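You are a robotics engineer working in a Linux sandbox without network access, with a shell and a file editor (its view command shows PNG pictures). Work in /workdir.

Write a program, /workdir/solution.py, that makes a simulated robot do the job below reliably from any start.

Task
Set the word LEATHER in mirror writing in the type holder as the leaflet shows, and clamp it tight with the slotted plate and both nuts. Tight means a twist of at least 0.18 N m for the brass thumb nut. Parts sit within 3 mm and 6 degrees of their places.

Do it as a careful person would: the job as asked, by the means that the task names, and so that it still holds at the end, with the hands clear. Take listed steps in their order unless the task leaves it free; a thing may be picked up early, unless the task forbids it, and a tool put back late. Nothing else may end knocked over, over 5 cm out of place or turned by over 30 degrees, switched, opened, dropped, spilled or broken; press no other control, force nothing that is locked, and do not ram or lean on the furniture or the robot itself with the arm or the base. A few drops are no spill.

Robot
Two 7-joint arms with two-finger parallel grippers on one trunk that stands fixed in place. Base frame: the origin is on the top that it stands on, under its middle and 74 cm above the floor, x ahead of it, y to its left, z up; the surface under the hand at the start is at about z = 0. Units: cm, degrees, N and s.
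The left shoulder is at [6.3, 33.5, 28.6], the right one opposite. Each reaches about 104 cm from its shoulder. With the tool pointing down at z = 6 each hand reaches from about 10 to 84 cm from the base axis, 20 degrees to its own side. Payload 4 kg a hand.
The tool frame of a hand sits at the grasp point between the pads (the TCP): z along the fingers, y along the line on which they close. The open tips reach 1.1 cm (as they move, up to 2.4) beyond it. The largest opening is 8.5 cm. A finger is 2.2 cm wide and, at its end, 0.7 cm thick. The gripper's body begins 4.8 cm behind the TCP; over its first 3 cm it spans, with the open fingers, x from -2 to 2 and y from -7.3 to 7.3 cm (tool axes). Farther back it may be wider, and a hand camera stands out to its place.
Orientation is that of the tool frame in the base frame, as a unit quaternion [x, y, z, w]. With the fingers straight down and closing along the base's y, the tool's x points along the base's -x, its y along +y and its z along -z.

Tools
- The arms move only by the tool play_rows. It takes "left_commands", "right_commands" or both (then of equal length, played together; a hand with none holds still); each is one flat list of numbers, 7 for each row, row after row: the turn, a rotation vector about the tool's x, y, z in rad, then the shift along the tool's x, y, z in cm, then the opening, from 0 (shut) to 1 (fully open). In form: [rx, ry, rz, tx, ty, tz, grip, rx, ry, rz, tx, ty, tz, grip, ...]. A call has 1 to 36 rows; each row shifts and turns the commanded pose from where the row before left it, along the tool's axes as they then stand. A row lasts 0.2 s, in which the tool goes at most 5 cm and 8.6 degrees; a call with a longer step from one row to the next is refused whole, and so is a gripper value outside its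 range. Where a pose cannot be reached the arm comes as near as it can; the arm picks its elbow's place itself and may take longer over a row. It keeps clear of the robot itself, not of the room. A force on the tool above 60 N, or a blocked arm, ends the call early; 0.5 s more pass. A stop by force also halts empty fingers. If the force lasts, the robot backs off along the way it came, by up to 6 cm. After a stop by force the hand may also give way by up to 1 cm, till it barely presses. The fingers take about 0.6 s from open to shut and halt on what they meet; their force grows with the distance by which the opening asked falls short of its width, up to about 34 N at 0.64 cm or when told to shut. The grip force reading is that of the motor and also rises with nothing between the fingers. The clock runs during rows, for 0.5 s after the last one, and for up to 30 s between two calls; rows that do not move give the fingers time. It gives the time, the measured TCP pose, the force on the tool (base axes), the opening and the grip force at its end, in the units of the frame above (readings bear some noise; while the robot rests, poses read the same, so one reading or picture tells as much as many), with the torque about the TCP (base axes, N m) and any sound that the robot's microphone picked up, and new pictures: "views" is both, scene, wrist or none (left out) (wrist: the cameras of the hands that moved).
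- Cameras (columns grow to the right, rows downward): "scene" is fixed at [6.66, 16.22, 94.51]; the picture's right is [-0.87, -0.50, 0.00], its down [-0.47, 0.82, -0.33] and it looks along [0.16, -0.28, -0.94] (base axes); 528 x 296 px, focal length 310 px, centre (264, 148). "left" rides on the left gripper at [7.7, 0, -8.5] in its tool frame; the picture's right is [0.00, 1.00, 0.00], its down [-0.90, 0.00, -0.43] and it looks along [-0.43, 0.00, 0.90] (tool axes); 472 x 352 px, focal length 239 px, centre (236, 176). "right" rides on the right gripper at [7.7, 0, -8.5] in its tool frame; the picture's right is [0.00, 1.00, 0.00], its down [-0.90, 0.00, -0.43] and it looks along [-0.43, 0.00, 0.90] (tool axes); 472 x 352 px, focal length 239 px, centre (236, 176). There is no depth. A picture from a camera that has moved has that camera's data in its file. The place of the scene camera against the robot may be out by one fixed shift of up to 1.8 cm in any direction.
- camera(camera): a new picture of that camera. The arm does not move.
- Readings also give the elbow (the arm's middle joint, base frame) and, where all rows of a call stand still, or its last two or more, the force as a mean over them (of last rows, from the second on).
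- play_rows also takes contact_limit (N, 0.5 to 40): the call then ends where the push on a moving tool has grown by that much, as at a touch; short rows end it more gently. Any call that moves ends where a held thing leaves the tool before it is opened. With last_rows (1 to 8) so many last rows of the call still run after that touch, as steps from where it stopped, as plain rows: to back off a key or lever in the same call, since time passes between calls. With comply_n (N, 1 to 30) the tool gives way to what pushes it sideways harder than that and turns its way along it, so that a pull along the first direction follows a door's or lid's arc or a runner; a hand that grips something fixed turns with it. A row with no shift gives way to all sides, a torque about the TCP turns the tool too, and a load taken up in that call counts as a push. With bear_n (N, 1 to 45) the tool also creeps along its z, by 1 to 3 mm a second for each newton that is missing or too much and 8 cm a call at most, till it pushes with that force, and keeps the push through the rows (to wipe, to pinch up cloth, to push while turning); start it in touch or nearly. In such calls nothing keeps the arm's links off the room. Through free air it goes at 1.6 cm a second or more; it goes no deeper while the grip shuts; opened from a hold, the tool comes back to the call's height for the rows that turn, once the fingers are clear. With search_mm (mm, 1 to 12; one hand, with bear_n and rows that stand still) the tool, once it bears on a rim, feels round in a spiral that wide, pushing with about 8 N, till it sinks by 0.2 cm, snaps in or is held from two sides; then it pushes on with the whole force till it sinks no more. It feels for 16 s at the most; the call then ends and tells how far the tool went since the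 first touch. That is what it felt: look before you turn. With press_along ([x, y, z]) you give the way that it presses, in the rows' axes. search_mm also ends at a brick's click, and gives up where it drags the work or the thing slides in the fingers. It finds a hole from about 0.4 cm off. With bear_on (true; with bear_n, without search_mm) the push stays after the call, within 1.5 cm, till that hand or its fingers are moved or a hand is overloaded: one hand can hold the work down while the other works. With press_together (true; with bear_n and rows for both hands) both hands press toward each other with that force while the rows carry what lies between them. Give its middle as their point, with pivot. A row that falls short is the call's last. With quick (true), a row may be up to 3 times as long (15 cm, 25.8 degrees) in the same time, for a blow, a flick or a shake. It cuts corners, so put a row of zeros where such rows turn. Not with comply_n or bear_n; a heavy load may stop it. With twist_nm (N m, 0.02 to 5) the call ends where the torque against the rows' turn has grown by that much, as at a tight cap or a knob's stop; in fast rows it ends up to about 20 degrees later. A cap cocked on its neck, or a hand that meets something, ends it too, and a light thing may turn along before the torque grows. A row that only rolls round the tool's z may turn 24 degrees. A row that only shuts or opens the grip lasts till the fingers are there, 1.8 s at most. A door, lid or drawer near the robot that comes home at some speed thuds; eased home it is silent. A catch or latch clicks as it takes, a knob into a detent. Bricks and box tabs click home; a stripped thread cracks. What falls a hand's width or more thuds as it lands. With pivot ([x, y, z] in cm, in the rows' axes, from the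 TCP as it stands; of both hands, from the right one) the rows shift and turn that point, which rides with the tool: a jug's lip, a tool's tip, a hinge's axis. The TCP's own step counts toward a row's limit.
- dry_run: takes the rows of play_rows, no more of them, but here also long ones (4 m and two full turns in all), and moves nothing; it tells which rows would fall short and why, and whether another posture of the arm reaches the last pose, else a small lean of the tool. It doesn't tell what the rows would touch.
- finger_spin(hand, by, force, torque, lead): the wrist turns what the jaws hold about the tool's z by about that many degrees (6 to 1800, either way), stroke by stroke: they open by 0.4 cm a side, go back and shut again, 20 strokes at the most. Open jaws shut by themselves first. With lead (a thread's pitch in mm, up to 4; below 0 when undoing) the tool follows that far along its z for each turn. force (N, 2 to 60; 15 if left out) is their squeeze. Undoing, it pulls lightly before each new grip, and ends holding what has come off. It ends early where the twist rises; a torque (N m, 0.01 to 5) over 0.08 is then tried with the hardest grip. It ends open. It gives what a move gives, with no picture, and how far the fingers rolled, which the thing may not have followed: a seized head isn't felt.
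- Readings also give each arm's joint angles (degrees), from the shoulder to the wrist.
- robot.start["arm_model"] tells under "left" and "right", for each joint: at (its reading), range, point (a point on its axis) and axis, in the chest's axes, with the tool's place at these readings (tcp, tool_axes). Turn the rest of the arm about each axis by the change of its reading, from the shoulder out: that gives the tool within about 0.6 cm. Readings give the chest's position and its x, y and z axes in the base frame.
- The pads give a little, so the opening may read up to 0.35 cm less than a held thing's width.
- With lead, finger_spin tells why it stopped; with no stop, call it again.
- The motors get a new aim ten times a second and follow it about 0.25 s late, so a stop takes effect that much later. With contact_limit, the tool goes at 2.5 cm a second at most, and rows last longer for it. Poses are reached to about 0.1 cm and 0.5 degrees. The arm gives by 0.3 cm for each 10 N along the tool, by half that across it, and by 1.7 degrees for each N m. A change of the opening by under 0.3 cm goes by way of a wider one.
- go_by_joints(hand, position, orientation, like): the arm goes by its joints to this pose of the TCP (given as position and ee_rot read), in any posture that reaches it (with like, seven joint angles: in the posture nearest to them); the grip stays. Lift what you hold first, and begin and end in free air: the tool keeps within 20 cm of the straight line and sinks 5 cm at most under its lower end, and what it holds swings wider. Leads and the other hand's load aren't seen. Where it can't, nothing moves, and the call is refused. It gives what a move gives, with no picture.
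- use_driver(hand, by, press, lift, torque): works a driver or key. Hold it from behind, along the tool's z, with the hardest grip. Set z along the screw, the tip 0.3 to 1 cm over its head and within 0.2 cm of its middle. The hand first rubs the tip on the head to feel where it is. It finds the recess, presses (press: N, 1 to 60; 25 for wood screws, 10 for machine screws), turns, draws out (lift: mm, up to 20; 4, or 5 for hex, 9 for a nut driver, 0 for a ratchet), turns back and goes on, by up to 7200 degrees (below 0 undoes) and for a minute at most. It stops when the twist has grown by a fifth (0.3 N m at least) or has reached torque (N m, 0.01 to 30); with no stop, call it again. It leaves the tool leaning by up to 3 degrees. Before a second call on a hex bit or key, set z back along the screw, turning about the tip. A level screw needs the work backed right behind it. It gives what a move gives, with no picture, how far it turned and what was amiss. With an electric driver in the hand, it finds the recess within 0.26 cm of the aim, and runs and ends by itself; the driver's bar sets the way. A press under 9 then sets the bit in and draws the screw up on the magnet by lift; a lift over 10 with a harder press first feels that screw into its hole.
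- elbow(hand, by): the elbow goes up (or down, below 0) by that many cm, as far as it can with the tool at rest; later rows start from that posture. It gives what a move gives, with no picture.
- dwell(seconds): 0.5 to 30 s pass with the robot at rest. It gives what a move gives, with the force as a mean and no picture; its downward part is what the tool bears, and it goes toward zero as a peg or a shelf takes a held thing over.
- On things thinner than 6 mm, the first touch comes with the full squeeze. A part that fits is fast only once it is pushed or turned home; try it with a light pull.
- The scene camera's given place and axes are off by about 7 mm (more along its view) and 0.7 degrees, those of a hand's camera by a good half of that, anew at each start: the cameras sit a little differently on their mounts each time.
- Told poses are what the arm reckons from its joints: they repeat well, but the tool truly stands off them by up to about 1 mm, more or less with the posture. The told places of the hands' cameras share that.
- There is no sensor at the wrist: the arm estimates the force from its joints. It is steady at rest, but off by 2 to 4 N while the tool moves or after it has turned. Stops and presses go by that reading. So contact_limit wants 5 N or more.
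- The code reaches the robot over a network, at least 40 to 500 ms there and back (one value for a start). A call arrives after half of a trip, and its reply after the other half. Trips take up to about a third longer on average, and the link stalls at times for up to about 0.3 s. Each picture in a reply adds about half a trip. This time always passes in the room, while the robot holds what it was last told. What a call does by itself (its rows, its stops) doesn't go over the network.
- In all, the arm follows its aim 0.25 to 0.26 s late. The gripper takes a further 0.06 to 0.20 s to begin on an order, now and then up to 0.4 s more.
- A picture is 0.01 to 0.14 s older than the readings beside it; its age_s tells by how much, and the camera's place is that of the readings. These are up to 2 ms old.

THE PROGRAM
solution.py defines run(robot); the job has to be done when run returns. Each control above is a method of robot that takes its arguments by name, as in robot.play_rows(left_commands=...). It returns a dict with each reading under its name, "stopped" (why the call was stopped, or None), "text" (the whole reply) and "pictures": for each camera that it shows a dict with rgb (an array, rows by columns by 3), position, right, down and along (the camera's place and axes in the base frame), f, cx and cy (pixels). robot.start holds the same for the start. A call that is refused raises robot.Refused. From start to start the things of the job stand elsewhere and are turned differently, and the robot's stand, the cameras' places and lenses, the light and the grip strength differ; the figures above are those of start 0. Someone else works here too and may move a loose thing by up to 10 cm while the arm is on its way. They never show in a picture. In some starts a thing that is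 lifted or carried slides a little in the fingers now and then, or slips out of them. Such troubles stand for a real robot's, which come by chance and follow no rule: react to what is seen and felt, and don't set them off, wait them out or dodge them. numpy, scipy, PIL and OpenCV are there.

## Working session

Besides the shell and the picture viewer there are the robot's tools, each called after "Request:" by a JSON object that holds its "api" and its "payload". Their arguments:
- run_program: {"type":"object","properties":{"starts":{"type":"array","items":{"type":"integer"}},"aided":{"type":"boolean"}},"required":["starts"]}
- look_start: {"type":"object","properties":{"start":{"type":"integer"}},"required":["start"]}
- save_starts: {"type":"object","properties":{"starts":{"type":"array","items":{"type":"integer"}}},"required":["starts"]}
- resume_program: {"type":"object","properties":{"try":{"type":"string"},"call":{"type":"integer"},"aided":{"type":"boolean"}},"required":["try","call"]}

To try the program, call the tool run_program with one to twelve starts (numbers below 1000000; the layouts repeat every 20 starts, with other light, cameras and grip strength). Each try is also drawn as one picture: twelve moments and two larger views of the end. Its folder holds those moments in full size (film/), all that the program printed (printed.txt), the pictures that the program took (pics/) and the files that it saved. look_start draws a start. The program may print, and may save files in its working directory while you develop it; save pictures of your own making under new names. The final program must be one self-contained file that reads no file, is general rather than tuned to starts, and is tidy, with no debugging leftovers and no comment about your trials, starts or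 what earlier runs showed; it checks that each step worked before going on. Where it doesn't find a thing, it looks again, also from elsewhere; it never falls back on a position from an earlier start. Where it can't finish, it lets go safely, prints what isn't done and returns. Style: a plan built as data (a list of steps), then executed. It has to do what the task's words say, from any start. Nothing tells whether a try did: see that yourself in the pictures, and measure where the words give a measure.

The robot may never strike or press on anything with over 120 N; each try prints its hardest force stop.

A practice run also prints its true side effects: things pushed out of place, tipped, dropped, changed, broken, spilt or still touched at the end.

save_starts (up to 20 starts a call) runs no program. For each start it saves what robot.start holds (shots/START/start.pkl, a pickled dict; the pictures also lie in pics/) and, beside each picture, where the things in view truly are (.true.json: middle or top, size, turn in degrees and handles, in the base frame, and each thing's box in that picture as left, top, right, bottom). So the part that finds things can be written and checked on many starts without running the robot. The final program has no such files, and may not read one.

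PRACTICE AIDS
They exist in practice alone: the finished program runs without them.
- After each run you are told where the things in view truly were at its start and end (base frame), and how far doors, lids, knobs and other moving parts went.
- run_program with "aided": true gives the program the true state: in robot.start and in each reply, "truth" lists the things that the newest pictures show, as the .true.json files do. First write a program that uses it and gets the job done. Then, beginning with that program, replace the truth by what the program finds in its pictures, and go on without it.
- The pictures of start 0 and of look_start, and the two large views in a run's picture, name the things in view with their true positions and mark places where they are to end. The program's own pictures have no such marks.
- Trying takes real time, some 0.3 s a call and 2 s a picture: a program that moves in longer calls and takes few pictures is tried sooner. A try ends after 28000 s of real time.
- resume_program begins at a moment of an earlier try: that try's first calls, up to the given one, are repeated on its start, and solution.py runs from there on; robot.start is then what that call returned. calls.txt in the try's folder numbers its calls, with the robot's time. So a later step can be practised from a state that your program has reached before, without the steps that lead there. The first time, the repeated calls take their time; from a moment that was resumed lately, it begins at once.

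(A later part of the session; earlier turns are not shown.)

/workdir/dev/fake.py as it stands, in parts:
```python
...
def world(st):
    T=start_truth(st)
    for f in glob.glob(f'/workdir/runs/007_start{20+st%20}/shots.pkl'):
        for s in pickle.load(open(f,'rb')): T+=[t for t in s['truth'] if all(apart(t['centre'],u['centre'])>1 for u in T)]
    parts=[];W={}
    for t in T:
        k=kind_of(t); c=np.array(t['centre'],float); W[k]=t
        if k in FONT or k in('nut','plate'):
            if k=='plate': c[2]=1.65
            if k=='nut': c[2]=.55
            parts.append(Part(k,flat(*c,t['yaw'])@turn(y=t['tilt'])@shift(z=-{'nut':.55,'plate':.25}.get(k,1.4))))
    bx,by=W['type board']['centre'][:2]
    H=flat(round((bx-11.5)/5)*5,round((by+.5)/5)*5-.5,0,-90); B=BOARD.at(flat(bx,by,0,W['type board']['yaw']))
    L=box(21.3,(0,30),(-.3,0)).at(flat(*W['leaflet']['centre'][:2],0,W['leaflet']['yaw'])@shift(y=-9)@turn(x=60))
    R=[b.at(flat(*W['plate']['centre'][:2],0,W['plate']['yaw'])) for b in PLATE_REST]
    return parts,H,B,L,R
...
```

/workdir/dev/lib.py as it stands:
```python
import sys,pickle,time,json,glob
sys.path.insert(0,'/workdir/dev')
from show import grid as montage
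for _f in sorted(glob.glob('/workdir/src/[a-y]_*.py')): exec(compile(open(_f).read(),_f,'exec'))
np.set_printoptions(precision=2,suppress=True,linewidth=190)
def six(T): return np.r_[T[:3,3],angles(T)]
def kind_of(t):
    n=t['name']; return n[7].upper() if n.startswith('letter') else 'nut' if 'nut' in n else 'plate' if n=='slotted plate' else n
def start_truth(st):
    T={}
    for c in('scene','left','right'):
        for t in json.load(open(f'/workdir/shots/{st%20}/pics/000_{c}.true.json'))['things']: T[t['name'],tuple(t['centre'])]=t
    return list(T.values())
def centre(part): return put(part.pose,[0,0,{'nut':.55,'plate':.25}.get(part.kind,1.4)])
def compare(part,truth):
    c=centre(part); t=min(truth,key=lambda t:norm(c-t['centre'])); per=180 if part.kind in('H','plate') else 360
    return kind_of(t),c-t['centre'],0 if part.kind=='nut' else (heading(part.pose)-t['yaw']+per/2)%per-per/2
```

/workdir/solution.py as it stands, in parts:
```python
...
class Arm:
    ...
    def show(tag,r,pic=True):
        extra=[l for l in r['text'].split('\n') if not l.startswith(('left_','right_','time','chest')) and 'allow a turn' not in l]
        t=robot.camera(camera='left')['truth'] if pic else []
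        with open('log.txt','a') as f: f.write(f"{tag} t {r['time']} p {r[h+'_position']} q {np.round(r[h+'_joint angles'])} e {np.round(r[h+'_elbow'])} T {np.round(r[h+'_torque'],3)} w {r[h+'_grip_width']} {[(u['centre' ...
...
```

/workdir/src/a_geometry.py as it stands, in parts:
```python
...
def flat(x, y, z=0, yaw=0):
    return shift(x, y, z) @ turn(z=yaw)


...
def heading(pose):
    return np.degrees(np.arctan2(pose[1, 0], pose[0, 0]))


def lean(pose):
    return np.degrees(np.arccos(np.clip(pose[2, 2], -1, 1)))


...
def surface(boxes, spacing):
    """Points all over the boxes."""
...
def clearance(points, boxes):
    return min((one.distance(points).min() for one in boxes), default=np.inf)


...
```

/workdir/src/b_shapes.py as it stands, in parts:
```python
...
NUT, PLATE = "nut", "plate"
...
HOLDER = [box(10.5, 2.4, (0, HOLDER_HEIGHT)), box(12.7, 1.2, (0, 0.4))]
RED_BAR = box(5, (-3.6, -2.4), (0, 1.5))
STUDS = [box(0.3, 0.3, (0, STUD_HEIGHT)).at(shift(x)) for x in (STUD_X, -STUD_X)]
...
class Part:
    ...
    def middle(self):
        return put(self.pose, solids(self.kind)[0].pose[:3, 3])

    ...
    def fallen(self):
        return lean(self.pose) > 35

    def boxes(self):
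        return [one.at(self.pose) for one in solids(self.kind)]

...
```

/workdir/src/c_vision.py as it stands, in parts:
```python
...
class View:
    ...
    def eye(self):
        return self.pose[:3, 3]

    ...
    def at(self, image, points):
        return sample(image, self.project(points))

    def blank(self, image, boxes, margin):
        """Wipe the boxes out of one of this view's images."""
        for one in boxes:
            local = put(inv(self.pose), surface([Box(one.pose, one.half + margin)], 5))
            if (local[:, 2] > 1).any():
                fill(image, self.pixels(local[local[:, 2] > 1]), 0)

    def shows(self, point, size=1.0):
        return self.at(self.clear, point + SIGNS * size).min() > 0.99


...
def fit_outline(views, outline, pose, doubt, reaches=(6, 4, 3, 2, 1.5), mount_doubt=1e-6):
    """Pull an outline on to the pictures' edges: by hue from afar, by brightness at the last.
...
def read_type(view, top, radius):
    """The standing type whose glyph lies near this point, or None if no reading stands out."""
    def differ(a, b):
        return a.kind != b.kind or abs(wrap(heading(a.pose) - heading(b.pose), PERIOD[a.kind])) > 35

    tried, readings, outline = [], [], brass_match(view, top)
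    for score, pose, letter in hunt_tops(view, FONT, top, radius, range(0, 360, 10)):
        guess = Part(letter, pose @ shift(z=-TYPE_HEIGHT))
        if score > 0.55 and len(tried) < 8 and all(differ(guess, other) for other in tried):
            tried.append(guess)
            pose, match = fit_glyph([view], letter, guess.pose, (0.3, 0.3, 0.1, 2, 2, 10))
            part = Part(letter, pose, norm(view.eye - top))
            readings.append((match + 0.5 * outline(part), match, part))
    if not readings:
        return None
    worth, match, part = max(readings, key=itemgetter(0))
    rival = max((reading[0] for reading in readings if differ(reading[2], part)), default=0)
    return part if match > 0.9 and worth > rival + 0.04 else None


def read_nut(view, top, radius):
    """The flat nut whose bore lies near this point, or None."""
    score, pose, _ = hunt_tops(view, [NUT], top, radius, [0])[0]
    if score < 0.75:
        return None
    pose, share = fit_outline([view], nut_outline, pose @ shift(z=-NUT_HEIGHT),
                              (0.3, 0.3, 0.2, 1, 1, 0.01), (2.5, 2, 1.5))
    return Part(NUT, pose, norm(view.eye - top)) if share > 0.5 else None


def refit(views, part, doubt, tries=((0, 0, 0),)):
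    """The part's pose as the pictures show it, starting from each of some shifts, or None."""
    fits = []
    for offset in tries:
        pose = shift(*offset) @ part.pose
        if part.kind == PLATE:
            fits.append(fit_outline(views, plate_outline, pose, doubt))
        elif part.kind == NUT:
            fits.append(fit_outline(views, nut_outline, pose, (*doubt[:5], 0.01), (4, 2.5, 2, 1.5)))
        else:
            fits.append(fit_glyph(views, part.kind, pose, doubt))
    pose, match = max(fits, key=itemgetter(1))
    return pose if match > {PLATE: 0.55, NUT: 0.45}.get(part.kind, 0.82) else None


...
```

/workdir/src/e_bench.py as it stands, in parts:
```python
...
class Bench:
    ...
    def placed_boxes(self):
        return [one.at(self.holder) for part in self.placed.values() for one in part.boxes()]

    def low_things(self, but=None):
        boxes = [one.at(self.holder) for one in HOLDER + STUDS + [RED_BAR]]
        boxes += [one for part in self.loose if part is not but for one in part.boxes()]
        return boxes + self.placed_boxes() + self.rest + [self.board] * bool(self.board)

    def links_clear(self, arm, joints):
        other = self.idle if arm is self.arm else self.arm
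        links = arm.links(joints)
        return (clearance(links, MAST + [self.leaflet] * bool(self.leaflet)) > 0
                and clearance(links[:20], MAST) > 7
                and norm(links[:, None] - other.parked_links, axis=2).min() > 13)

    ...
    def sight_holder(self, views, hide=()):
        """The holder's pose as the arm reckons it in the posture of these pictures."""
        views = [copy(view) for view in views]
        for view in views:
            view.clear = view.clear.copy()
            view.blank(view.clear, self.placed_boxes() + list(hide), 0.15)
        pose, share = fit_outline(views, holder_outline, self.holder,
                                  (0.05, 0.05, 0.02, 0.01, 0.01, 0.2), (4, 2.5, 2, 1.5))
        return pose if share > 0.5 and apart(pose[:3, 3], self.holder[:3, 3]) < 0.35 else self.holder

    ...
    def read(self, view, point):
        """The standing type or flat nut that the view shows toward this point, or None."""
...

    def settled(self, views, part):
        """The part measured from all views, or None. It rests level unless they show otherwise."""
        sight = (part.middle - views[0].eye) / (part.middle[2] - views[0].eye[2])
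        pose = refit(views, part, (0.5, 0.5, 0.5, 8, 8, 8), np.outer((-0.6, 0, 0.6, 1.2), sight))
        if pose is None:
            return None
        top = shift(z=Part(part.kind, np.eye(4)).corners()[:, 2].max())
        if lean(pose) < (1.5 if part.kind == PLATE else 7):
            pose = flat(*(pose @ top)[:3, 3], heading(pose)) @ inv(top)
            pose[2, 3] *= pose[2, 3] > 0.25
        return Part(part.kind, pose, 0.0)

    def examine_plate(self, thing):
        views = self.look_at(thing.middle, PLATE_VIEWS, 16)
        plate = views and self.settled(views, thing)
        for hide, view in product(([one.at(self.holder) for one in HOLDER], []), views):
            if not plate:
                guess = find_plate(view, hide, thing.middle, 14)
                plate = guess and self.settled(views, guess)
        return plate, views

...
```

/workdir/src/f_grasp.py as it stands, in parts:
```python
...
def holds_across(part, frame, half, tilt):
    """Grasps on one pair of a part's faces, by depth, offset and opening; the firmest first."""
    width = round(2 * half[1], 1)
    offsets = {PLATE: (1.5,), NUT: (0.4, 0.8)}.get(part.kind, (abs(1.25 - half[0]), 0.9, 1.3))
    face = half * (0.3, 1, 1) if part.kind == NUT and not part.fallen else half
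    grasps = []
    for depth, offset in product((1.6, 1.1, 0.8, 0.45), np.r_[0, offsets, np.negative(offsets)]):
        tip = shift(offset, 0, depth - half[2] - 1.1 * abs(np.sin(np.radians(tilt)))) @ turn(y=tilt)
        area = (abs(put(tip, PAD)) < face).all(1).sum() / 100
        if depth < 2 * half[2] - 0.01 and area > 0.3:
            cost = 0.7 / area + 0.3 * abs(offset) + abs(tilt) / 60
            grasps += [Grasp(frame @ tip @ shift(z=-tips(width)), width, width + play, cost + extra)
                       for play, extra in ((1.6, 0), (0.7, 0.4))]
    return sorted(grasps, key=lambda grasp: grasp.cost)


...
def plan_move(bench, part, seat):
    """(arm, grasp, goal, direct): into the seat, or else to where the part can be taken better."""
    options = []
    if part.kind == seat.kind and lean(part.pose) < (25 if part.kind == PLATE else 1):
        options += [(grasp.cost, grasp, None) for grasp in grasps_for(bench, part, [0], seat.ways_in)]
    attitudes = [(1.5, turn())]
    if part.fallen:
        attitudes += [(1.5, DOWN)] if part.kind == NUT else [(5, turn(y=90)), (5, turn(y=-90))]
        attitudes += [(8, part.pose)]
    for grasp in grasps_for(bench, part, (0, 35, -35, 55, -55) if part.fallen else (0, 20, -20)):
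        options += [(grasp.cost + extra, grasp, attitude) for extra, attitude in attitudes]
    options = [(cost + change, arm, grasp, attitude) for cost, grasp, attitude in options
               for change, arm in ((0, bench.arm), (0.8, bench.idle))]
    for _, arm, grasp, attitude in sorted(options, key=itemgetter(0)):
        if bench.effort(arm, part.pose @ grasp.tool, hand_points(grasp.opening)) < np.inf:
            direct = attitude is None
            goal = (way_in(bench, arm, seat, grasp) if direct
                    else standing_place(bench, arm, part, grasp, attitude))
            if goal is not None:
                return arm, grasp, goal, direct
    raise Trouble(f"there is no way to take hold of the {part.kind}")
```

```bash
cd /workdir && grep -A22 "STEP lay" /tmp/fake0.txt | cut -c1-200; grep stock /tmp/fake0.txt
```

```text
216 STEP lay on the slotted plate t 383
220  settled  [V217 V219] plate<24.99 21.50 1.37 y10.0 t0.1> -> plate<25.00 21.49 1.40 y10.0> (0.1s)
220 examine  plate<24.99 21.50 1.37 y10.0 t0.1> -> plate<25.00 21.49 1.40 y10.0> (0.3s)
220 plan_move  plate<25.00 21.49 1.40 y10.0> Seat(plate 0.00) -> [right Grasp(<0.00 0.00 2.34 y0.0v> w4.0 o5.6 c1.07) <0.00 0.00 2.23 y180.0> True] (0.0s)
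231 calibrated right <25.01 4.49 0.00 y-90.1> [ 0.32  0.22 -0.16] [-0.36 -0.14  0.07]
231 > pick  plate<25.00 21.49 1.40 y10.0> Grasp(<0.00 0.00 2.34 y0.0v> w4.0 o5.6 c1.07)
238 load V237 plate<-0.01 -0.01 2.34 y-0.0v> at <25.00 21.52 1.39 y9.9> moved 0.01
239 > insert  Seat(plate 0.00) <0.00 0.00 2.23 y180.0>
243  load V242 plate<-0.01 -0.01 2.35 y-0.0v> at <25.01 4.49 5.19 y89.9> moved 0.01
243  holder [V242] <25.00 4.50 0.00 y-90.1>
245  HAND HIT <25.01 4.51 4.43 y89.9v>
245  play_rows {'contact_limit': 6} [25.01  4.51  4.58] [0. 0. 0.] 4.00 [the force on the tool changed]
254  settled  [V251 V253] plate<25.00 4.50 2.23 y89.9> -> plate<24.94 4.37 3.18 y90.7 t8.8> (0.1s)
254 examine  plate<25.00 4.50 2.23 y89.9> -> plate<24.94 4.37 3.18 y90.7 t8.8> (0.3s)
254  holder [V251 V253] <25.01 4.51 -0.00 y-90.1>
254  settled  [V251 V253] plate<25.01 4.51 2.23 y-90.1> -> plate<24.94 4.35 3.23 y-90.0 t10.5> (0.1s)
254 in_seat  Seat(plate 0.00) [V251 V253] -> None (0.1s)
254 plan_move  plate<24.94 4.37 3.18 y90.7 t8.8> Seat(plate 0.00) -> [right Grasp(<0.00 0.00 2.34 y0.0v> w4.0 o5.6 c1.07) <0.00 0.00 2.23 y180.0> True] (0.0s)
254 > pick  plate<24.94 4.37 3.18 y90.7 t8.8> Grasp(<0.00 0.00 2.34 y0.0v> w4.0 o5.6 c1.07)
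260  TROUBLE pick the fingers did not close on the plate
267  settled  [V264 V266] plate<25.05 4.30 3.22 y90.3 t8.8> -> plate<24.98 4.33 3.23 y90.0 t14.1> (0.1s)
267 examine  plate<25.05 4.30 3.22 y90.3 t8.8> -> plate<24.98 4.33 3.23 y90.0 t14.1> (0.3s)
267  holder [V264 V266] <25.01 4.48 -0.00 y-90.1>
 20 stock [?<39.31 21.35 0.00 y0.0> ?<17.51 -15.50 0.00 y0.0> ?<37.20 -15.90 0.00 y0.0> ?<17.71 -22.12 0.00 y0.0> ?<22.96 -25.55 0.00 y0.0> ?<39.00 -25.54 0.00 y0.0> plate<24.99 21.50 1.37 y10.0 t0.1> nut<18.42 -0.11 0.06 y0.0 t0.1> V<33.66 0.09 0.58 y-89.8 t2.7> M<38.97 6.66 0.59 y-89.4 t4.1> A<29.22 -11.40 -0.09 y-95.0 t2.6> E<21.96 -11.47 0.00 y94.9 t2.2>]
```

```bash
cd /workdir && python - <<'E'
p='/workdir/src/c_vision.py'; s=open(p).read()
s=s.replace('''    def shows(self''','''    def without(self, boxes):
        """This view with no edges to be looked for where the boxes show."""
        view = copy(self)
        view.clear = self.clear.copy()
        view.blank(view.clear, boxes, 0.15)
        return view

    def shows(self''')
s=s.replace("fit_outline(views, plate_outline, pose, doubt))","fit_outline(views, plate_outline, pose, doubt, (2.5, 2.5, 2, 1.5)))")
open(p,'w').write(s)
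p='/workdir/src/e_bench.py'; s=open(p).read()
s=s.replace('''        views = [copy(view) for view in views]
        for view in views:
            view.clear = view.clear.copy()
            view.blank(view.clear, self.placed_boxes() + list(hide), 0.15)
''','''        views = [view.without(self.placed_boxes() + list(hide)) for view in views]
''')
s=s.replace('''        sight = (part.middle''','''        if part.kind == PLATE:
            views = [view.without(self.placed_boxes()) for view in views]
        sight = (part.middle''')
open(p,'w').write(s)
E
cat > dev/build.sh <<'E'
cd /workdir; if [ "$1" = final ]; then cat src/[a-y]_*.py > solution.py; else cat src/[a-z]_*.py $1 > solution.py; fi; python -m py_compile solution.py && wc -l solution.py; rm -rf __pycache__
E
(timeout 560 python dev/fake.py "range(0,20,2)" > /tmp/o1 2>&1 &  timeout 560 python dev/fake.py "range(1,20,2)" > /tmp/o2 2>&1; wait); cat /tmp/o1 /tmp/o2 | uniq -c | cut -c1-170
```

```text
      1 == 0
      1 LEATHER is set and clamped.
      1 sim 946 real 29 calls 376 pics 105 grabs 10 hits 1
      1 == 2
      6 Trying to set the L type: the L is still not in its place
      1 Not done: set the L type; set the E type; set the A type; set the T type; set the H type; set the E type; set the R type; proofread the word; lay on the slotted p
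      1 sim 910 real 32 calls 640 pics 119 grabs 30 hits 0
      1 == 4
      1 LEATHER is set and clamped.
      1 sim 957 real 28 calls 391 pics 105 grabs 11 hits 1
      1 == 6
      1 Trying to lay on the slotted plate: there is no way to take hold of the plate
      1 LEATHER is set and clamped.
      1 sim 1021 real 31 calls 396 pics 108 grabs 11 hits 1
      1 == 8
      1 LEATHER is set and clamped.
      1 sim 960 real 27 calls 390 pics 106 grabs 11 hits 1
      1 Traceback (most recent call last):
      1   File "/workdir/dev/fake.py", line 100, in <module>
      1     f=Fake(st,eval(sys.argv[2]) if len(sys.argv)>2 else ()); lib._LOG.update(file=f'/tmp/fake{st}.txt',calls=[]); open(lib._LOG['file'],'w'); t=time.time()
      1   File "/workdir/dev/fake.py", line 26, in __init__
      1     s.start=pickle.load(open(f'/workdir/shots/{st%20}/start.pkl','rb')); s.parts,s.H,s.B,s.L,s.R=world(st); s.rng=np.random.default_rng(st); s.t=0; s.events=list(
      1                                                                                                  ~~~~~^^^^
      1   File "/workdir/dev/fake.py", line 20, in world
      1     L=box(21.3,(0,30),(-.3,0)).at(flat(*W['leaflet']['centre'][:2],0,W['leaflet']['yaw'])@shift(y=-9)@turn(x=60))
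      1                                         ~^^^^^^^^^^^
      1 KeyError: 'leaflet'
      1 == 1
      1 LEATHER is set and clamped.
      1 sim 962 real 29 calls 394 pics 108 grabs 11 hits 1
      1 == 3
      1 Trying to set the T type: the T is still not in its place
      6 Trying to proofread the word: the T did not sit right
      1 Not done: proofread the word; lay on the slotted plate; start the right nut; start the left nut; tighten the left nut; tighten the right nut; try the left nut aga
      1 sim 623 real 30 calls 379 pics 106 grabs 13 hits 0
      1 == 5
      1 LEATHER is set and clamped.
      1 sim 914 real 27 calls 374 pics 105 grabs 10 hits 1
      1 == 7
      2 Trying to set the L type: the L is still not in its place
      1 Trying to set the T type: the T is still not in its place
      6 Trying to proofread the word: the L did not sit right
      1 Not done: proofread the word; lay on the slotted plate; start the right nut; start the left nut; tighten the left nut; tighten the right nut; try the left nut aga
      1 sim 954 real 39 calls 617 pics 150 grabs 24 hits 0
      1 == 9
      1 Trying to set the L type: the L is still not in its place
      1 Trying to proofread the word: the L did not sit right
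      6 Trying to proofread the clamped word: the L did not sit right
      1 Not done: proofread the clamped word
      1 sim 1240 real 38 calls 611 pics 157 grabs 20 hits 1
      1 == 11
      1 LEATHER is set and clamped.
      1 sim 907 real 25 calls 369 pics 103 grabs 10 hits 1
      1 == 13
      1 LEATHER is set and clamped.
      1 sim 944 real 26 calls 375 pics 105 grabs 10 hits 1
      1 == 15
      1 LEATHER is set and clamped.
      1 sim 939 real 26 calls 374 pics 105 grabs 10 hits 1
      1 == 17
      1 LEATHER is set and clamped.
      1 sim 992 real 31 calls 407 pics 110 grabs 11 hits 1
      1 == 19
      1 LEATHER is set and clamped.
      1 sim 957 real 29 calls 403 pics 112 grabs 11 hits 1
```

```bash
cd /workdir && for s in 2 3 7; do grep -B1 "in_seat.*None" /tmp/fake$s.txt | head -4| cut -c1-160; done;  grep -A14 "STEP lay" /tmp/fake6.txt | cut -c1-170; grep -B3 TROUB /tmp/fake6.txt | cut -c1-170
```

```text
 66  settled  [V63 V65] L<30.00 -5.03 1.60 y-90.0> -> L<29.93 -5.64 1.76 y-88.7 t9.5> (0.1s)
 66 in_seat  Seat(L 4.53) [V63 V65] -> None (0.1s)
--
128  settled  [V125 V127] L<30.00 -5.03 1.60 y-90.0> -> L<29.84 -5.58 1.74 y-88.1 t9.0> (0.1s)
128  settled  [V125 V127] T<30.00 4.29 1.60 y-90.0> -> T<29.95 4.76 1.62 y-90.1 t9.9> (0.1s)
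128 in_seat  Seat(T 0.20) [V125 V127] -> None (0.1s)
--
334  settled  [V331 V333] T<30.00 4.30 1.60 y-90.0> -> T<29.98 3.85 1.62 y-89.7 t9.3> (0.1s)
 70  settled  [V67 V69] L<20.00 -0.05 1.60 y-90.0> -> L<19.92 -0.60 1.72 y-88.9 t9.2> (0.1s)
 70 in_seat  Seat(L 4.53) [V67 V69] -> None (0.1s)
--
132  settled  [V129 V131] L<20.00 -0.05 1.60 y-90.0> -> L<19.81 -0.56 1.74 y-87.7 t8.9> (0.1s)
242 STEP lay on the slotted plate t 490
246  settled  [V243 V245] plate<21.86 16.69 1.31 y8.0> -> plate<21.91 16.70 1.40 y8.0> (0.1s)
246 examine  plate<21.86 16.69 1.31 y8.0> -> plate<21.91 16.70 1.40 y8.0> (0.3s)
246 plan_move  plate<21.91 16.70 1.40 y8.0> Seat(plate 0.00) -> [right Grasp(<0.00 0.00 2.34 y0.0v> w4.0 o5.6 c1.07) <0.00 0.00 2.23 y180.0> True] (0.0s)
247 > pick  plate<21.91 16.70 1.40 y8.0> Grasp(<0.00 0.00 2.34 y0.0v> w4.0 o5.6 c1.07)
254 load V253 plate<-0.00 -0.00 2.34 y-0.0v> at <21.89 16.70 1.40 y7.9> moved 0.00
255 > insert  Seat(plate 0.00) <0.00 0.00 2.23 y180.0>
259  load V258 plate<-0.00 -0.00 2.33 y-0.0v> at <25.00 -0.49 5.21 y89.9> moved 0.01
259  holder [V258] <25.00 -0.51 0.00 y-90.1>
261  HAND HIT <25.00 -0.50 4.41 y89.9v>
261  play_rows {'contact_limit': 6} [25.   -0.5   4.55] [0. 0. 0.] 4.00 [the force on the tool changed]
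270  settled  [V267 V269] plate<25.00 -0.51 2.23 y89.9> -> plate<24.99 -0.47 2.24 y89.9> (0.1s)
270 examine  plate<25.00 -0.51 2.23 y89.9> -> plate<24.99 -0.47 2.24 y89.9> (0.3s)
270  holder [V267 V269] <25.00 -0.50 0.00 y-90.0>
270  settled  [V267 V269] plate<25.00 -0.50 2.23 y-90.0> -> plate<24.99 -0.47 2.26 y-90.1 t2.0> (0.1s)
270  holder [V267 V269] <25.00 -0.50 0.00 y-90.0>
270  settled  [V267 V269] plate<25.00 -0.50 2.23 y-90.0> -> plate<24.99 -0.47 2.26 y-90.1 t2.0> (0.1s)
270 in_seat  Seat(plate 0.00) [V267 V269] -> None (0.1s)
270  TROUBLE plan_move there is no way to take hold of the plate
```

```bash
cd /workdir && python - <<'E'
p='/workdir/src/e_bench.py'; s=open(p).read()
a=s.index('    def settled'); b=s.index('    def examine_plate')
s=s[:a]+'''    def settled(self, views, part):
        """The part measured from all views, or None. Only the plate is allowed a slope."""
        sight = (part.middle - views[0].eye) / (part.middle[2] - views[0].eye[2])
        tries = np.outer((-0.6, 0, 0.6, 1.2), sight)
        if part.kind == PLATE:
            views = [view.without(self.placed_boxes()) for view in views]
            pose = refit(views, part, (0.5, 0.5, 0.5, 1, 4, 4), tries)
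        else:
            pose = refit(views, part, (0.5, 0.5, 0.5, 0.01, 0.01, 8), tries)
        if pose is None:
            return None
        if abs(pose[2, 0]) < 0.02 and lean(pose) < 5:
            pose = flat(*pose[:2, 3], pose[2, 3] * (pose[2, 3] > 0.25), heading(pose))
        return Part(part.kind, pose, 0.0)

'''+s[b:]
open(p,'w').write(s)
p='/workdir/src/c_vision.py'; s=open(p).read()
s=s.replace("(0.3, 0.3, 0.1, 2, 2, 10)","(0.3, 0.3, 0.1, 0.01, 0.01, 10)").replace("(0.3, 0.3, 0.2, 1, 1, 0.01)","(0.3, 0.3, 0.2, 0.01, 0.01, 0.01)")
open(p,'w').write(s)
p='/workdir/src/b_shapes.py'; s=open(p).read()
s=s.replace("return lean(self.pose) > 35","return self.kind != PLATE and lean(self.pose) > 12")
open(p,'w').write(s)
p='/workdir/src/f_grasp.py'; s=open(p).read()
s=s.replace("(1.6, 1.1, 0.8, 0.45)","(1.6, 1.1, 0.8, 0.45, 0.35)")
s=s.replace('''    if part.kind == seat.kind and lean(part.pose) < (25 if part.kind == PLATE else 1):
''','''    unpropped = clearance(surface(part.boxes(), 0.5), bench.fixtures()) > 0.5 and lean(part.pose) < 1
    if part.kind == seat.kind and (unpropped or part.kind == PLATE):
''')
open(p,'w').write(s)
p='/workdir/src/e_bench.py'; s=open(p).read()
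a=s.index('    def low_things'); b=s.index('    def links_clear')
s=s[:a]+'''    def fixtures(self):
        holder = [one.at(self.holder) for one in HOLDER + STUDS + [RED_BAR]]
        return holder + self.rest + [self.board] * bool(self.board)

    def low_things(self, but):
        loose = [one for part in self.loose if part is not but for one in part.boxes()]
        return self.fixtures() + self.placed_boxes() + loose

'''+s[b:]
open(p,'w').write(s)
p='/workdir/dev/fake.py'; s=open(p).read()
s=s.replace("    parts=[];W={}\n","    parts=[];W={'leaflet':dict(centre=[61,4],yaw=-90)}\n    if st%20==18: T+=[dict(name=n,centre=c,yaw=30,tilt=0) for n,c in(('letter l type',[10,-4,1.4]),('nut',[12,-12,.5]),('nut',[20,-24,.5]))]\n")
open(p,'w').write(s)
E
(timeout 560 python dev/fake.py "[2,6,10,12,14,16,18]" > /tmp/o1 2>&1 &  timeout 560 python dev/fake.py "[3,7,9,11,13,4,19]" > /tmp/o2 2>&1; wait); cat /tmp/o1 /tmp/o2 | grep -v "^LEATHER" | uniq -c | cut -c1-170; sh dev/build.sh
```

```text
      1 == 2
      1 sim 1002 real 30 calls 415 pics 111 grabs 12 hits 1
      1 == 6
      1 sim 990 real 30 calls 396 pics 108 grabs 11 hits 1
      1 == 10
      1 sim 1003 real 30 calls 383 pics 109 grabs 10 hits 1
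      1 == 12
      4 Trying to set the H type: the fingers did not close on the H
      1 Trying to set the H type: the H is no longer where it was
      1 sim 1132 real 38 calls 520 pics 130 grabs 18 hits 1
      1 == 14
      1 sim 964 real 30 calls 394 pics 108 grabs 11 hits 1
      1 == 16
      1 sim 980 real 29 calls 374 pics 105 grabs 10 hits 1
      1 == 18
      6 Trying to set the E type: no E is to be seen
      1 Not done: set the E type; set the R type; proofread the word; lay on the slotted plate; start the right nut; start the left nut; tighten the left nut; tighten the
      1 sim 942 real 56 calls 373 pics 142 grabs 6 hits 0
      1 == 3
      1 sim 917 real 27 calls 382 pics 103 grabs 11 hits 1
      1 == 7
      6 Trying to start the left nut: the right arm has no clear way
      1 Not done: start the left nut; tighten the left nut; tighten the right nut; try the left nut again; see that both nuts are down; proofread the clamped word
      1 sim 568 real 30 calls 294 pics 85 grabs 9 hits 1
      1 == 9
      1 sim 923 real 27 calls 389 pics 106 grabs 11 hits 1
      1 == 11
      1 sim 936 real 27 calls 389 pics 106 grabs 11 hits 1
      1 == 13
      1 sim 945 real 27 calls 375 pics 105 grabs 10 hits 1
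      1 == 4
      1 sim 952 real 28 calls 391 pics 105 grabs 11 hits 1
      1 == 19
      1 sim 952 real 32 calls 403 pics 112 grabs 11 hits 1
1667 solution.py
```

```bash
cd /workdir; ls; ls src dev runs; wc -l src/*; cat dev/build.sh; cat src/a_geometry.py
```

```text
dev
pics
runs
shots
solution.py
src
start0
dev:
a.png
b.png
base0.py
base1.py
build.sh
c.png
cal004.pkl
cal007.pkl
cams007.pkl
exp1.py
fake.py
glyphs.pkl
lay.py
lib.py
m0.png
m1.png
met.py
mont.py
show.py
t1.py
t10.py
t11.py
t12.py
t13.py
t14.py
t15.py
t2.py
t3.py
t4.py
t5.py
t6.py
t7.py
t8.py
t9.py

runs:
002_start1
003_start16
004_start16
005_start16
006_start0
006_start4
006_start7
007_start20
007_start21
007_start22
007_start24
007_start26
007_start27
007_start31
007_start32
007_start35
007_start37
007_start38
007_start39
008_start0
008_start1
008_start10
008_start9
009_start0
009_start1
009_start10
009_start9
010_start10
011_start10

src:
a_geometry.py
b_shapes.py
c_vision.py
d_arm.py
e_bench.py
f_grasp.py
g_job.py
z_log.py
  149 src/a_geometry.py
  135 src/b_shapes.py
  427 src/c_vision.py
  162 src/d_arm.py
  310 src/e_bench.py
  154 src/f_grasp.py
  254 src/g_job.py
   76 src/z_log.py
 1667 total
cd /workdir; if [ "$1" = final ]; then cat src/[a-y]_*.py > solution.py; else cat src/[a-z]_*.py $1 > solution.py; fi; python -m py_compile solution.py && wc -l solution.py; rm -rf __pycache__
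"""Set LEATHER in mirror writing in the type holder; clamp it with the plate and both nuts.

Units are cm and degrees. A pose is a 4 x 4 matrix. The holder's frame has X along the word
toward its first letter, Y away from the red bar and Z up; a type that is set has the same axes.
"""
from contextlib import suppress
from copy import copy
from dataclasses import dataclass
from functools import cached_property, lru_cache
from itertools import combinations, product
from operator import itemgetter

import cv2
import numpy as np
from numpy.linalg import inv, norm
from scipy.spatial.transform import Rotation


# ------------------------------------------------------------------------------- geometry

def turn(x=0, y=0, z=0):
    """The pose that is turned by this rotation vector."""
    pose = np.eye(4)
    pose[:3, :3] = cv2.Rodrigues(np.radians([x, y, z]))[0]
    return pose


def shift(x=0, y=0, z=0):
    pose = np.eye(4)
    pose[:3, 3] = x, y, z
    return pose


def nudge(six):
    return shift(*six[:3]) @ turn(*six[3:6])


def flat(x, y, z=0, yaw=0):
    return shift(x, y, z) @ turn(z=yaw)


def angles(pose):
    return Rotation.from_matrix(pose[:3, :3]).as_rotvec(degrees=True)


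def wrap(angle, period=360):
    return (angle + period / 2) % period - period / 2


def heading(pose):
    return np.degrees(np.arctan2(pose[1, 0], pose[0, 0]))


def lean(pose):
    return np.degrees(np.arccos(np.clip(pose[2, 2], -1, 1)))


def put(pose, points):
    """Points given in the pose's frame, in the frame that the pose is given in."""
    return np.asarray(points, float) @ pose[:3, :3].T + pose[:3, 3]


def apart(a, b):
    """The level distance between two points."""
    return norm(np.asarray(a)[:2] - np.asarray(b)[:2])


SIGNS = np.array(list(product((-1, 1), repeat=3)), float)


@dataclass
class Box:
    pose: np.ndarray
    half: np.ndarray

    def at(self, pose):
        return Box(pose @ self.pose, self.half)

    def corners(self, margin=0.0):
        return put(self.pose, SIGNS * (self.half + margin))

    def distance(self, points):
        """Signed distance from the surface."""
        out = abs((points - self.pose[:3, 3]) @ self.pose[:3, :3]) - self.half
        return norm(np.maximum(out, 0), axis=-1) + np.minimum(out.max(-1), 0)

    def entry(self, eye, points, margin=0.0):
        """Where the rays from the eye enter the box: 1 at the points, inf where they miss."""
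        back = inv(self.pose)
        start = put(back, eye)
        rays = put(back, points) - start + 1e-9
        a, b = (-self.half - margin - start) / rays, (self.half + margin - start) / rays
        near, far = np.minimum(a, b).max(-1), np.maximum(a, b).min(-1)
        return np.where((near < far) & (far > 0), near, np.inf)


def box(x, y, z):
    """A box from its span along each axis; a single number spans both sides of zero."""
    spans = np.array([s if np.ndim(s) else (-s, s) for s in (x, y, z)], float)
    return Box(shift(*spans.mean(1)), abs(spans[:, 1] - spans[:, 0]) / 2)


def drum(radius, height):
    """An upright twelve-sided prism, as boxes."""
    return [box(radius, 0.27 * radius, (0, height)).at(turn(z=a)) for a in range(0, 180, 30)]


def surface(boxes, spacing):
    """Points all over the boxes."""
    points = []
    for one in boxes:
        counts = np.ceil(2 * one.half / spacing).astype(int) + 1
        lattice = np.array(list(product(*[np.linspace(-1, 1, n) for n in counts])))
        points.append(put(one.pose, lattice[abs(lattice).max(1) == 1] * one.half))
    return np.vstack(points)


def clearance(points, boxes):
    return min((one.distance(points).min() for one in boxes), default=np.inf)


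def line(a, b, spacing=0.3):
    """Points along a straight edge, each followed by the edge's direction."""
    a, b = np.array(a, float), np.array(b, float)
    length = norm(b - a)
    count = int(np.clip(length / spacing, 2, 30))
    share = (np.arange(count) + 1) / (count + 1)
    return np.c_[a + share[:, None] * (b - a), np.tile((b - a) / length, (count, 1))]


def circle(centre, radius, count):
    a = np.arange(count) * 2 * np.pi / count
    return np.c_[centre + radius * np.c_[np.cos(a), np.sin(a), 0 * a], -np.sin(a), np.cos(a), 0 * a]


def silhouette(boxes, eye, spacing=0.3):
    """Edge points on the outline that the boxes together show to the eye."""
    edges = []
    for one in boxes:
        local, corners = put(inv(one.pose), eye), one.corners()
        for i, j in combinations(range(8), 2):
            shared = SIGNS[i] == SIGNS[j]
            if shared.sum() == 2 and (local * SIGNS[i] > one.half)[shared].sum() == 1:
                edge = line(corners[i], corners[j], spacing)
                for other in boxes:
                    if other is not one:
                        edge = edge[np.isinf(other.entry(eye, edge[:, :3], 0.03))]
                edges.append(edge)
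    return np.vstack(edges)
```

```bash
cd /workdir; cat src/b_shapes.py
```

```text
# --------------------------------------------------------------------------------- shapes

WORD = "LEATHER"
NUT, PLATE = "nut", "plate"
SPOT, STRANGER = "brass not yet read", "brass that cannot be read"

# For each letter: the width of its type, and its mirrored strokes on a square from -1 to 1.
FONT = {
    "L": (1.2, [[(1, 1), (1, -1), (-1, -1)]]),
    "E": (1.3, [[(-1, 1), (1, 1), (1, -1), (-1, -1)], [(1, 0), (-0.6, 0)]]),
    "A": (1.7, [[(-1, -1), (0, 1), (1, -1)], [(-0.6, -0.4), (0.6, -0.4)]]),
    "T": (1.4, [[(-1, 1), (1, 1)], [(0, 1), (0, -1)]]),
    "H": (1.6, [[(-1, -1), (-1, 1)], [(1, -1), (1, 1)], [(-1, 0), (1, 0)]]),
    "R": (1.5, [[(1, -1), (1, 1), (-0.5, 1), (-1, 0.7), (-1, 0.35), (-0.5, 0.04), (1, 0.04)],
                [(0.1, 0.04), (-1, -1)]]),
    "M": (2.0, [[(-1, -1), (-1, 1), (0, -0.4), (1, 1), (1, -1)]]),
    "V": (1.8, [[(-1, 1), (0, -1), (1, 1)]]),
}
PERIOD = {**dict.fromkeys(FONT, 360), "H": 180, PLATE: 180, NUT: 15}
TYPE_HEIGHT, RELIEF = 2.8, 0.15
NUT_RADIUS, NUT_HEIGHT, NUT_BORE = 1.245, 1.1, 0.315
PLATE_HEIGHT, PLATE_BORE, SLOT = 0.5, 0.37, (5.2, 0.99)

HOLDER_HEIGHT, POCKET_FLOOR, POCKET_END = 2.23, 1.6, 5.14
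STUD_X, STUD_HEIGHT = 8.6, 3.8
HOLDER = [box(10.5, 2.4, (0, HOLDER_HEIGHT)), box(12.7, 1.2, (0, 0.4))]
RED_BAR = box(5, (-3.6, -2.4), (0, 1.5))
STUDS = [box(0.3, 0.3, (0, STUD_HEIGHT)).at(shift(x)) for x in (STUD_X, -STUD_X)]
BOARD = box(11.2, 5, (0, 1))
PLATE_REST = [box(7.5, 2.6, (0, 0.5))] + [box((5.5 * s, 7.5 * s), 2.7, (0, 1.8)) for s in (-1, 1)]
MAST = drum(4.8, 8) + [box((-12, 7), 2.7, (9.5, 13)), box(1.8, 1.8, (0, 100))]

WIDE_OPEN = 8.5
DOWN = turn(y=180)
CAMERA = shift(7.69, 0, -8.48) @ turn(z=90) @ turn(x=-25.5)


@lru_cache(None)
def solids(kind):
    """A part as boxes in its own frame, which lies in the middle of its underside."""
    if kind == PLATE:
        return [box(10, 2, (0, PLATE_HEIGHT))]
    if kind == NUT:
        return drum(NUT_RADIUS, NUT_HEIGHT)
    if kind in (SPOT, STRANGER):
        return [box(1.4, 1.4, (0, TYPE_HEIGHT))]
    half = FONT[kind][0] / 2
    return [box(half, 0.9, (0.6, 2.7)), box(half, 1.2, (0, 0.6))]


@dataclass(eq=False)
class Part:
    kind: str
    pose: np.ndarray
    seen_from: float = np.inf

    @property
    def middle(self):
        return put(self.pose, solids(self.kind)[0].pose[:3, 3])

    @property
    def fallen(self):
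        return self.kind != PLATE and lean(self.pose) > 12

    def boxes(self):
        return [one.at(self.pose) for one in solids(self.kind)]

    def corners(self):
        return np.vstack([one.corners() for one in self.boxes()])


def tips(opening):
    """How far the finger tips reach beyond the TCP."""
    return np.sqrt(5.68 ** 2 - (opening / 2 - 0.544) ** 2) - 3.2


def finger_boxes(opening):
    tip, inner = tips(opening), opening / 2
    layers = [(1.1, 0.75, 0, 3.8), (0.8, 1.35, 0.3, 3.8), (1.9, 1.45, 3.5, 7), (1.4, 3.3, 4.0, 7)]
    return [box(half, (side * inner, side * (inner + thick)), (tip - high, tip - low))
            for half, thick, low, high in layers for side in (-1, 1)]


@lru_cache(None)
def hand_points(opening):
    """Points all over the fingers, the knuckles, the camera and the wrist."""
    fingers = finger_boxes(opening)
    body = [box(2, 6.4 + opening / 9, (-9, -4.5)), box((3, 9.5), 2.2, (-12, -8))]
    wrist = [circle((0, 0, -z), 3.6 + z / 30, 12)[:, :3] for z in np.arange(7.5, 32, 2.5)]
    return np.vstack([surface(fingers[:4], 0.6), surface(fingers[4:], 1.5), surface(body, 2.5), *wrist])


def holder_outline(eye):
    body, bar = silhouette(HOLDER, eye), silhouette([RED_BAR], eye)
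    return np.vstack([body[RED_BAR.entry(eye, body[:, :3], 0.1) > 1],
                      bar[HOLDER[0].entry(eye, bar[:, :3], -0.02) > 1]])


def plate_outline(eye):
    (x, y), z = SLOT, PLATE_HEIGHT
    edges = [silhouette(solids(PLATE), eye)]
    for s in (-1, 1):
        edges += [line((-x, s * y, z), (x, s * y, z)), line((s * x, -y, z), (s * x, y, z), 0.15),
                  circle((s * STUD_X, 0, z), PLATE_BORE, 16)]
    return np.vstack(edges)


def nut_outline(eye):
    low = circle((0, 0, 0), NUT_RADIUS, 36)
    facing = low[:, :2] @ eye[:2] > 1.5 * NUT_RADIUS ** 2
    low[~facing, 2] = NUT_HEIGHT
    return np.vstack([low, circle((0, 0, NUT_HEIGHT), NUT_BORE, 20)])


def grid(half_x, half_y, step):
    nx, ny = int(half_x / step), int(half_y / step)
    x, y = np.meshgrid(np.arange(-nx, nx + 1) * step, np.arange(-ny, ny + 1) * step)
    return np.dstack([x, y, 0 * x])


def ink(kind, points, blur):
    """From 0 to 1: how bright the top of a type or nut is at these points."""
    if kind == NUT:
        return 0.5 + 0.5 * np.tanh((norm(points, axis=-1) - NUT_BORE) / blur)
    width, strokes = FONT[kind]
    inside = []
    for stroke in strokes:
        knots = np.array(stroke) * (width / 2 - 0.243, 0.624)
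        for a, b in zip(knots, knots[1:]):
            way, off = (b - a) / norm(b - a), points[..., :2] - (a + b) / 2
            inside.append(np.minimum(norm(b - a) / 2 + 0.125 - abs(off @ way),
                                     0.133 - abs(off @ (way[1], -way[0]))))
    return 0.5 + 0.5 * np.tanh(np.max(inside, axis=0) / blur)
```

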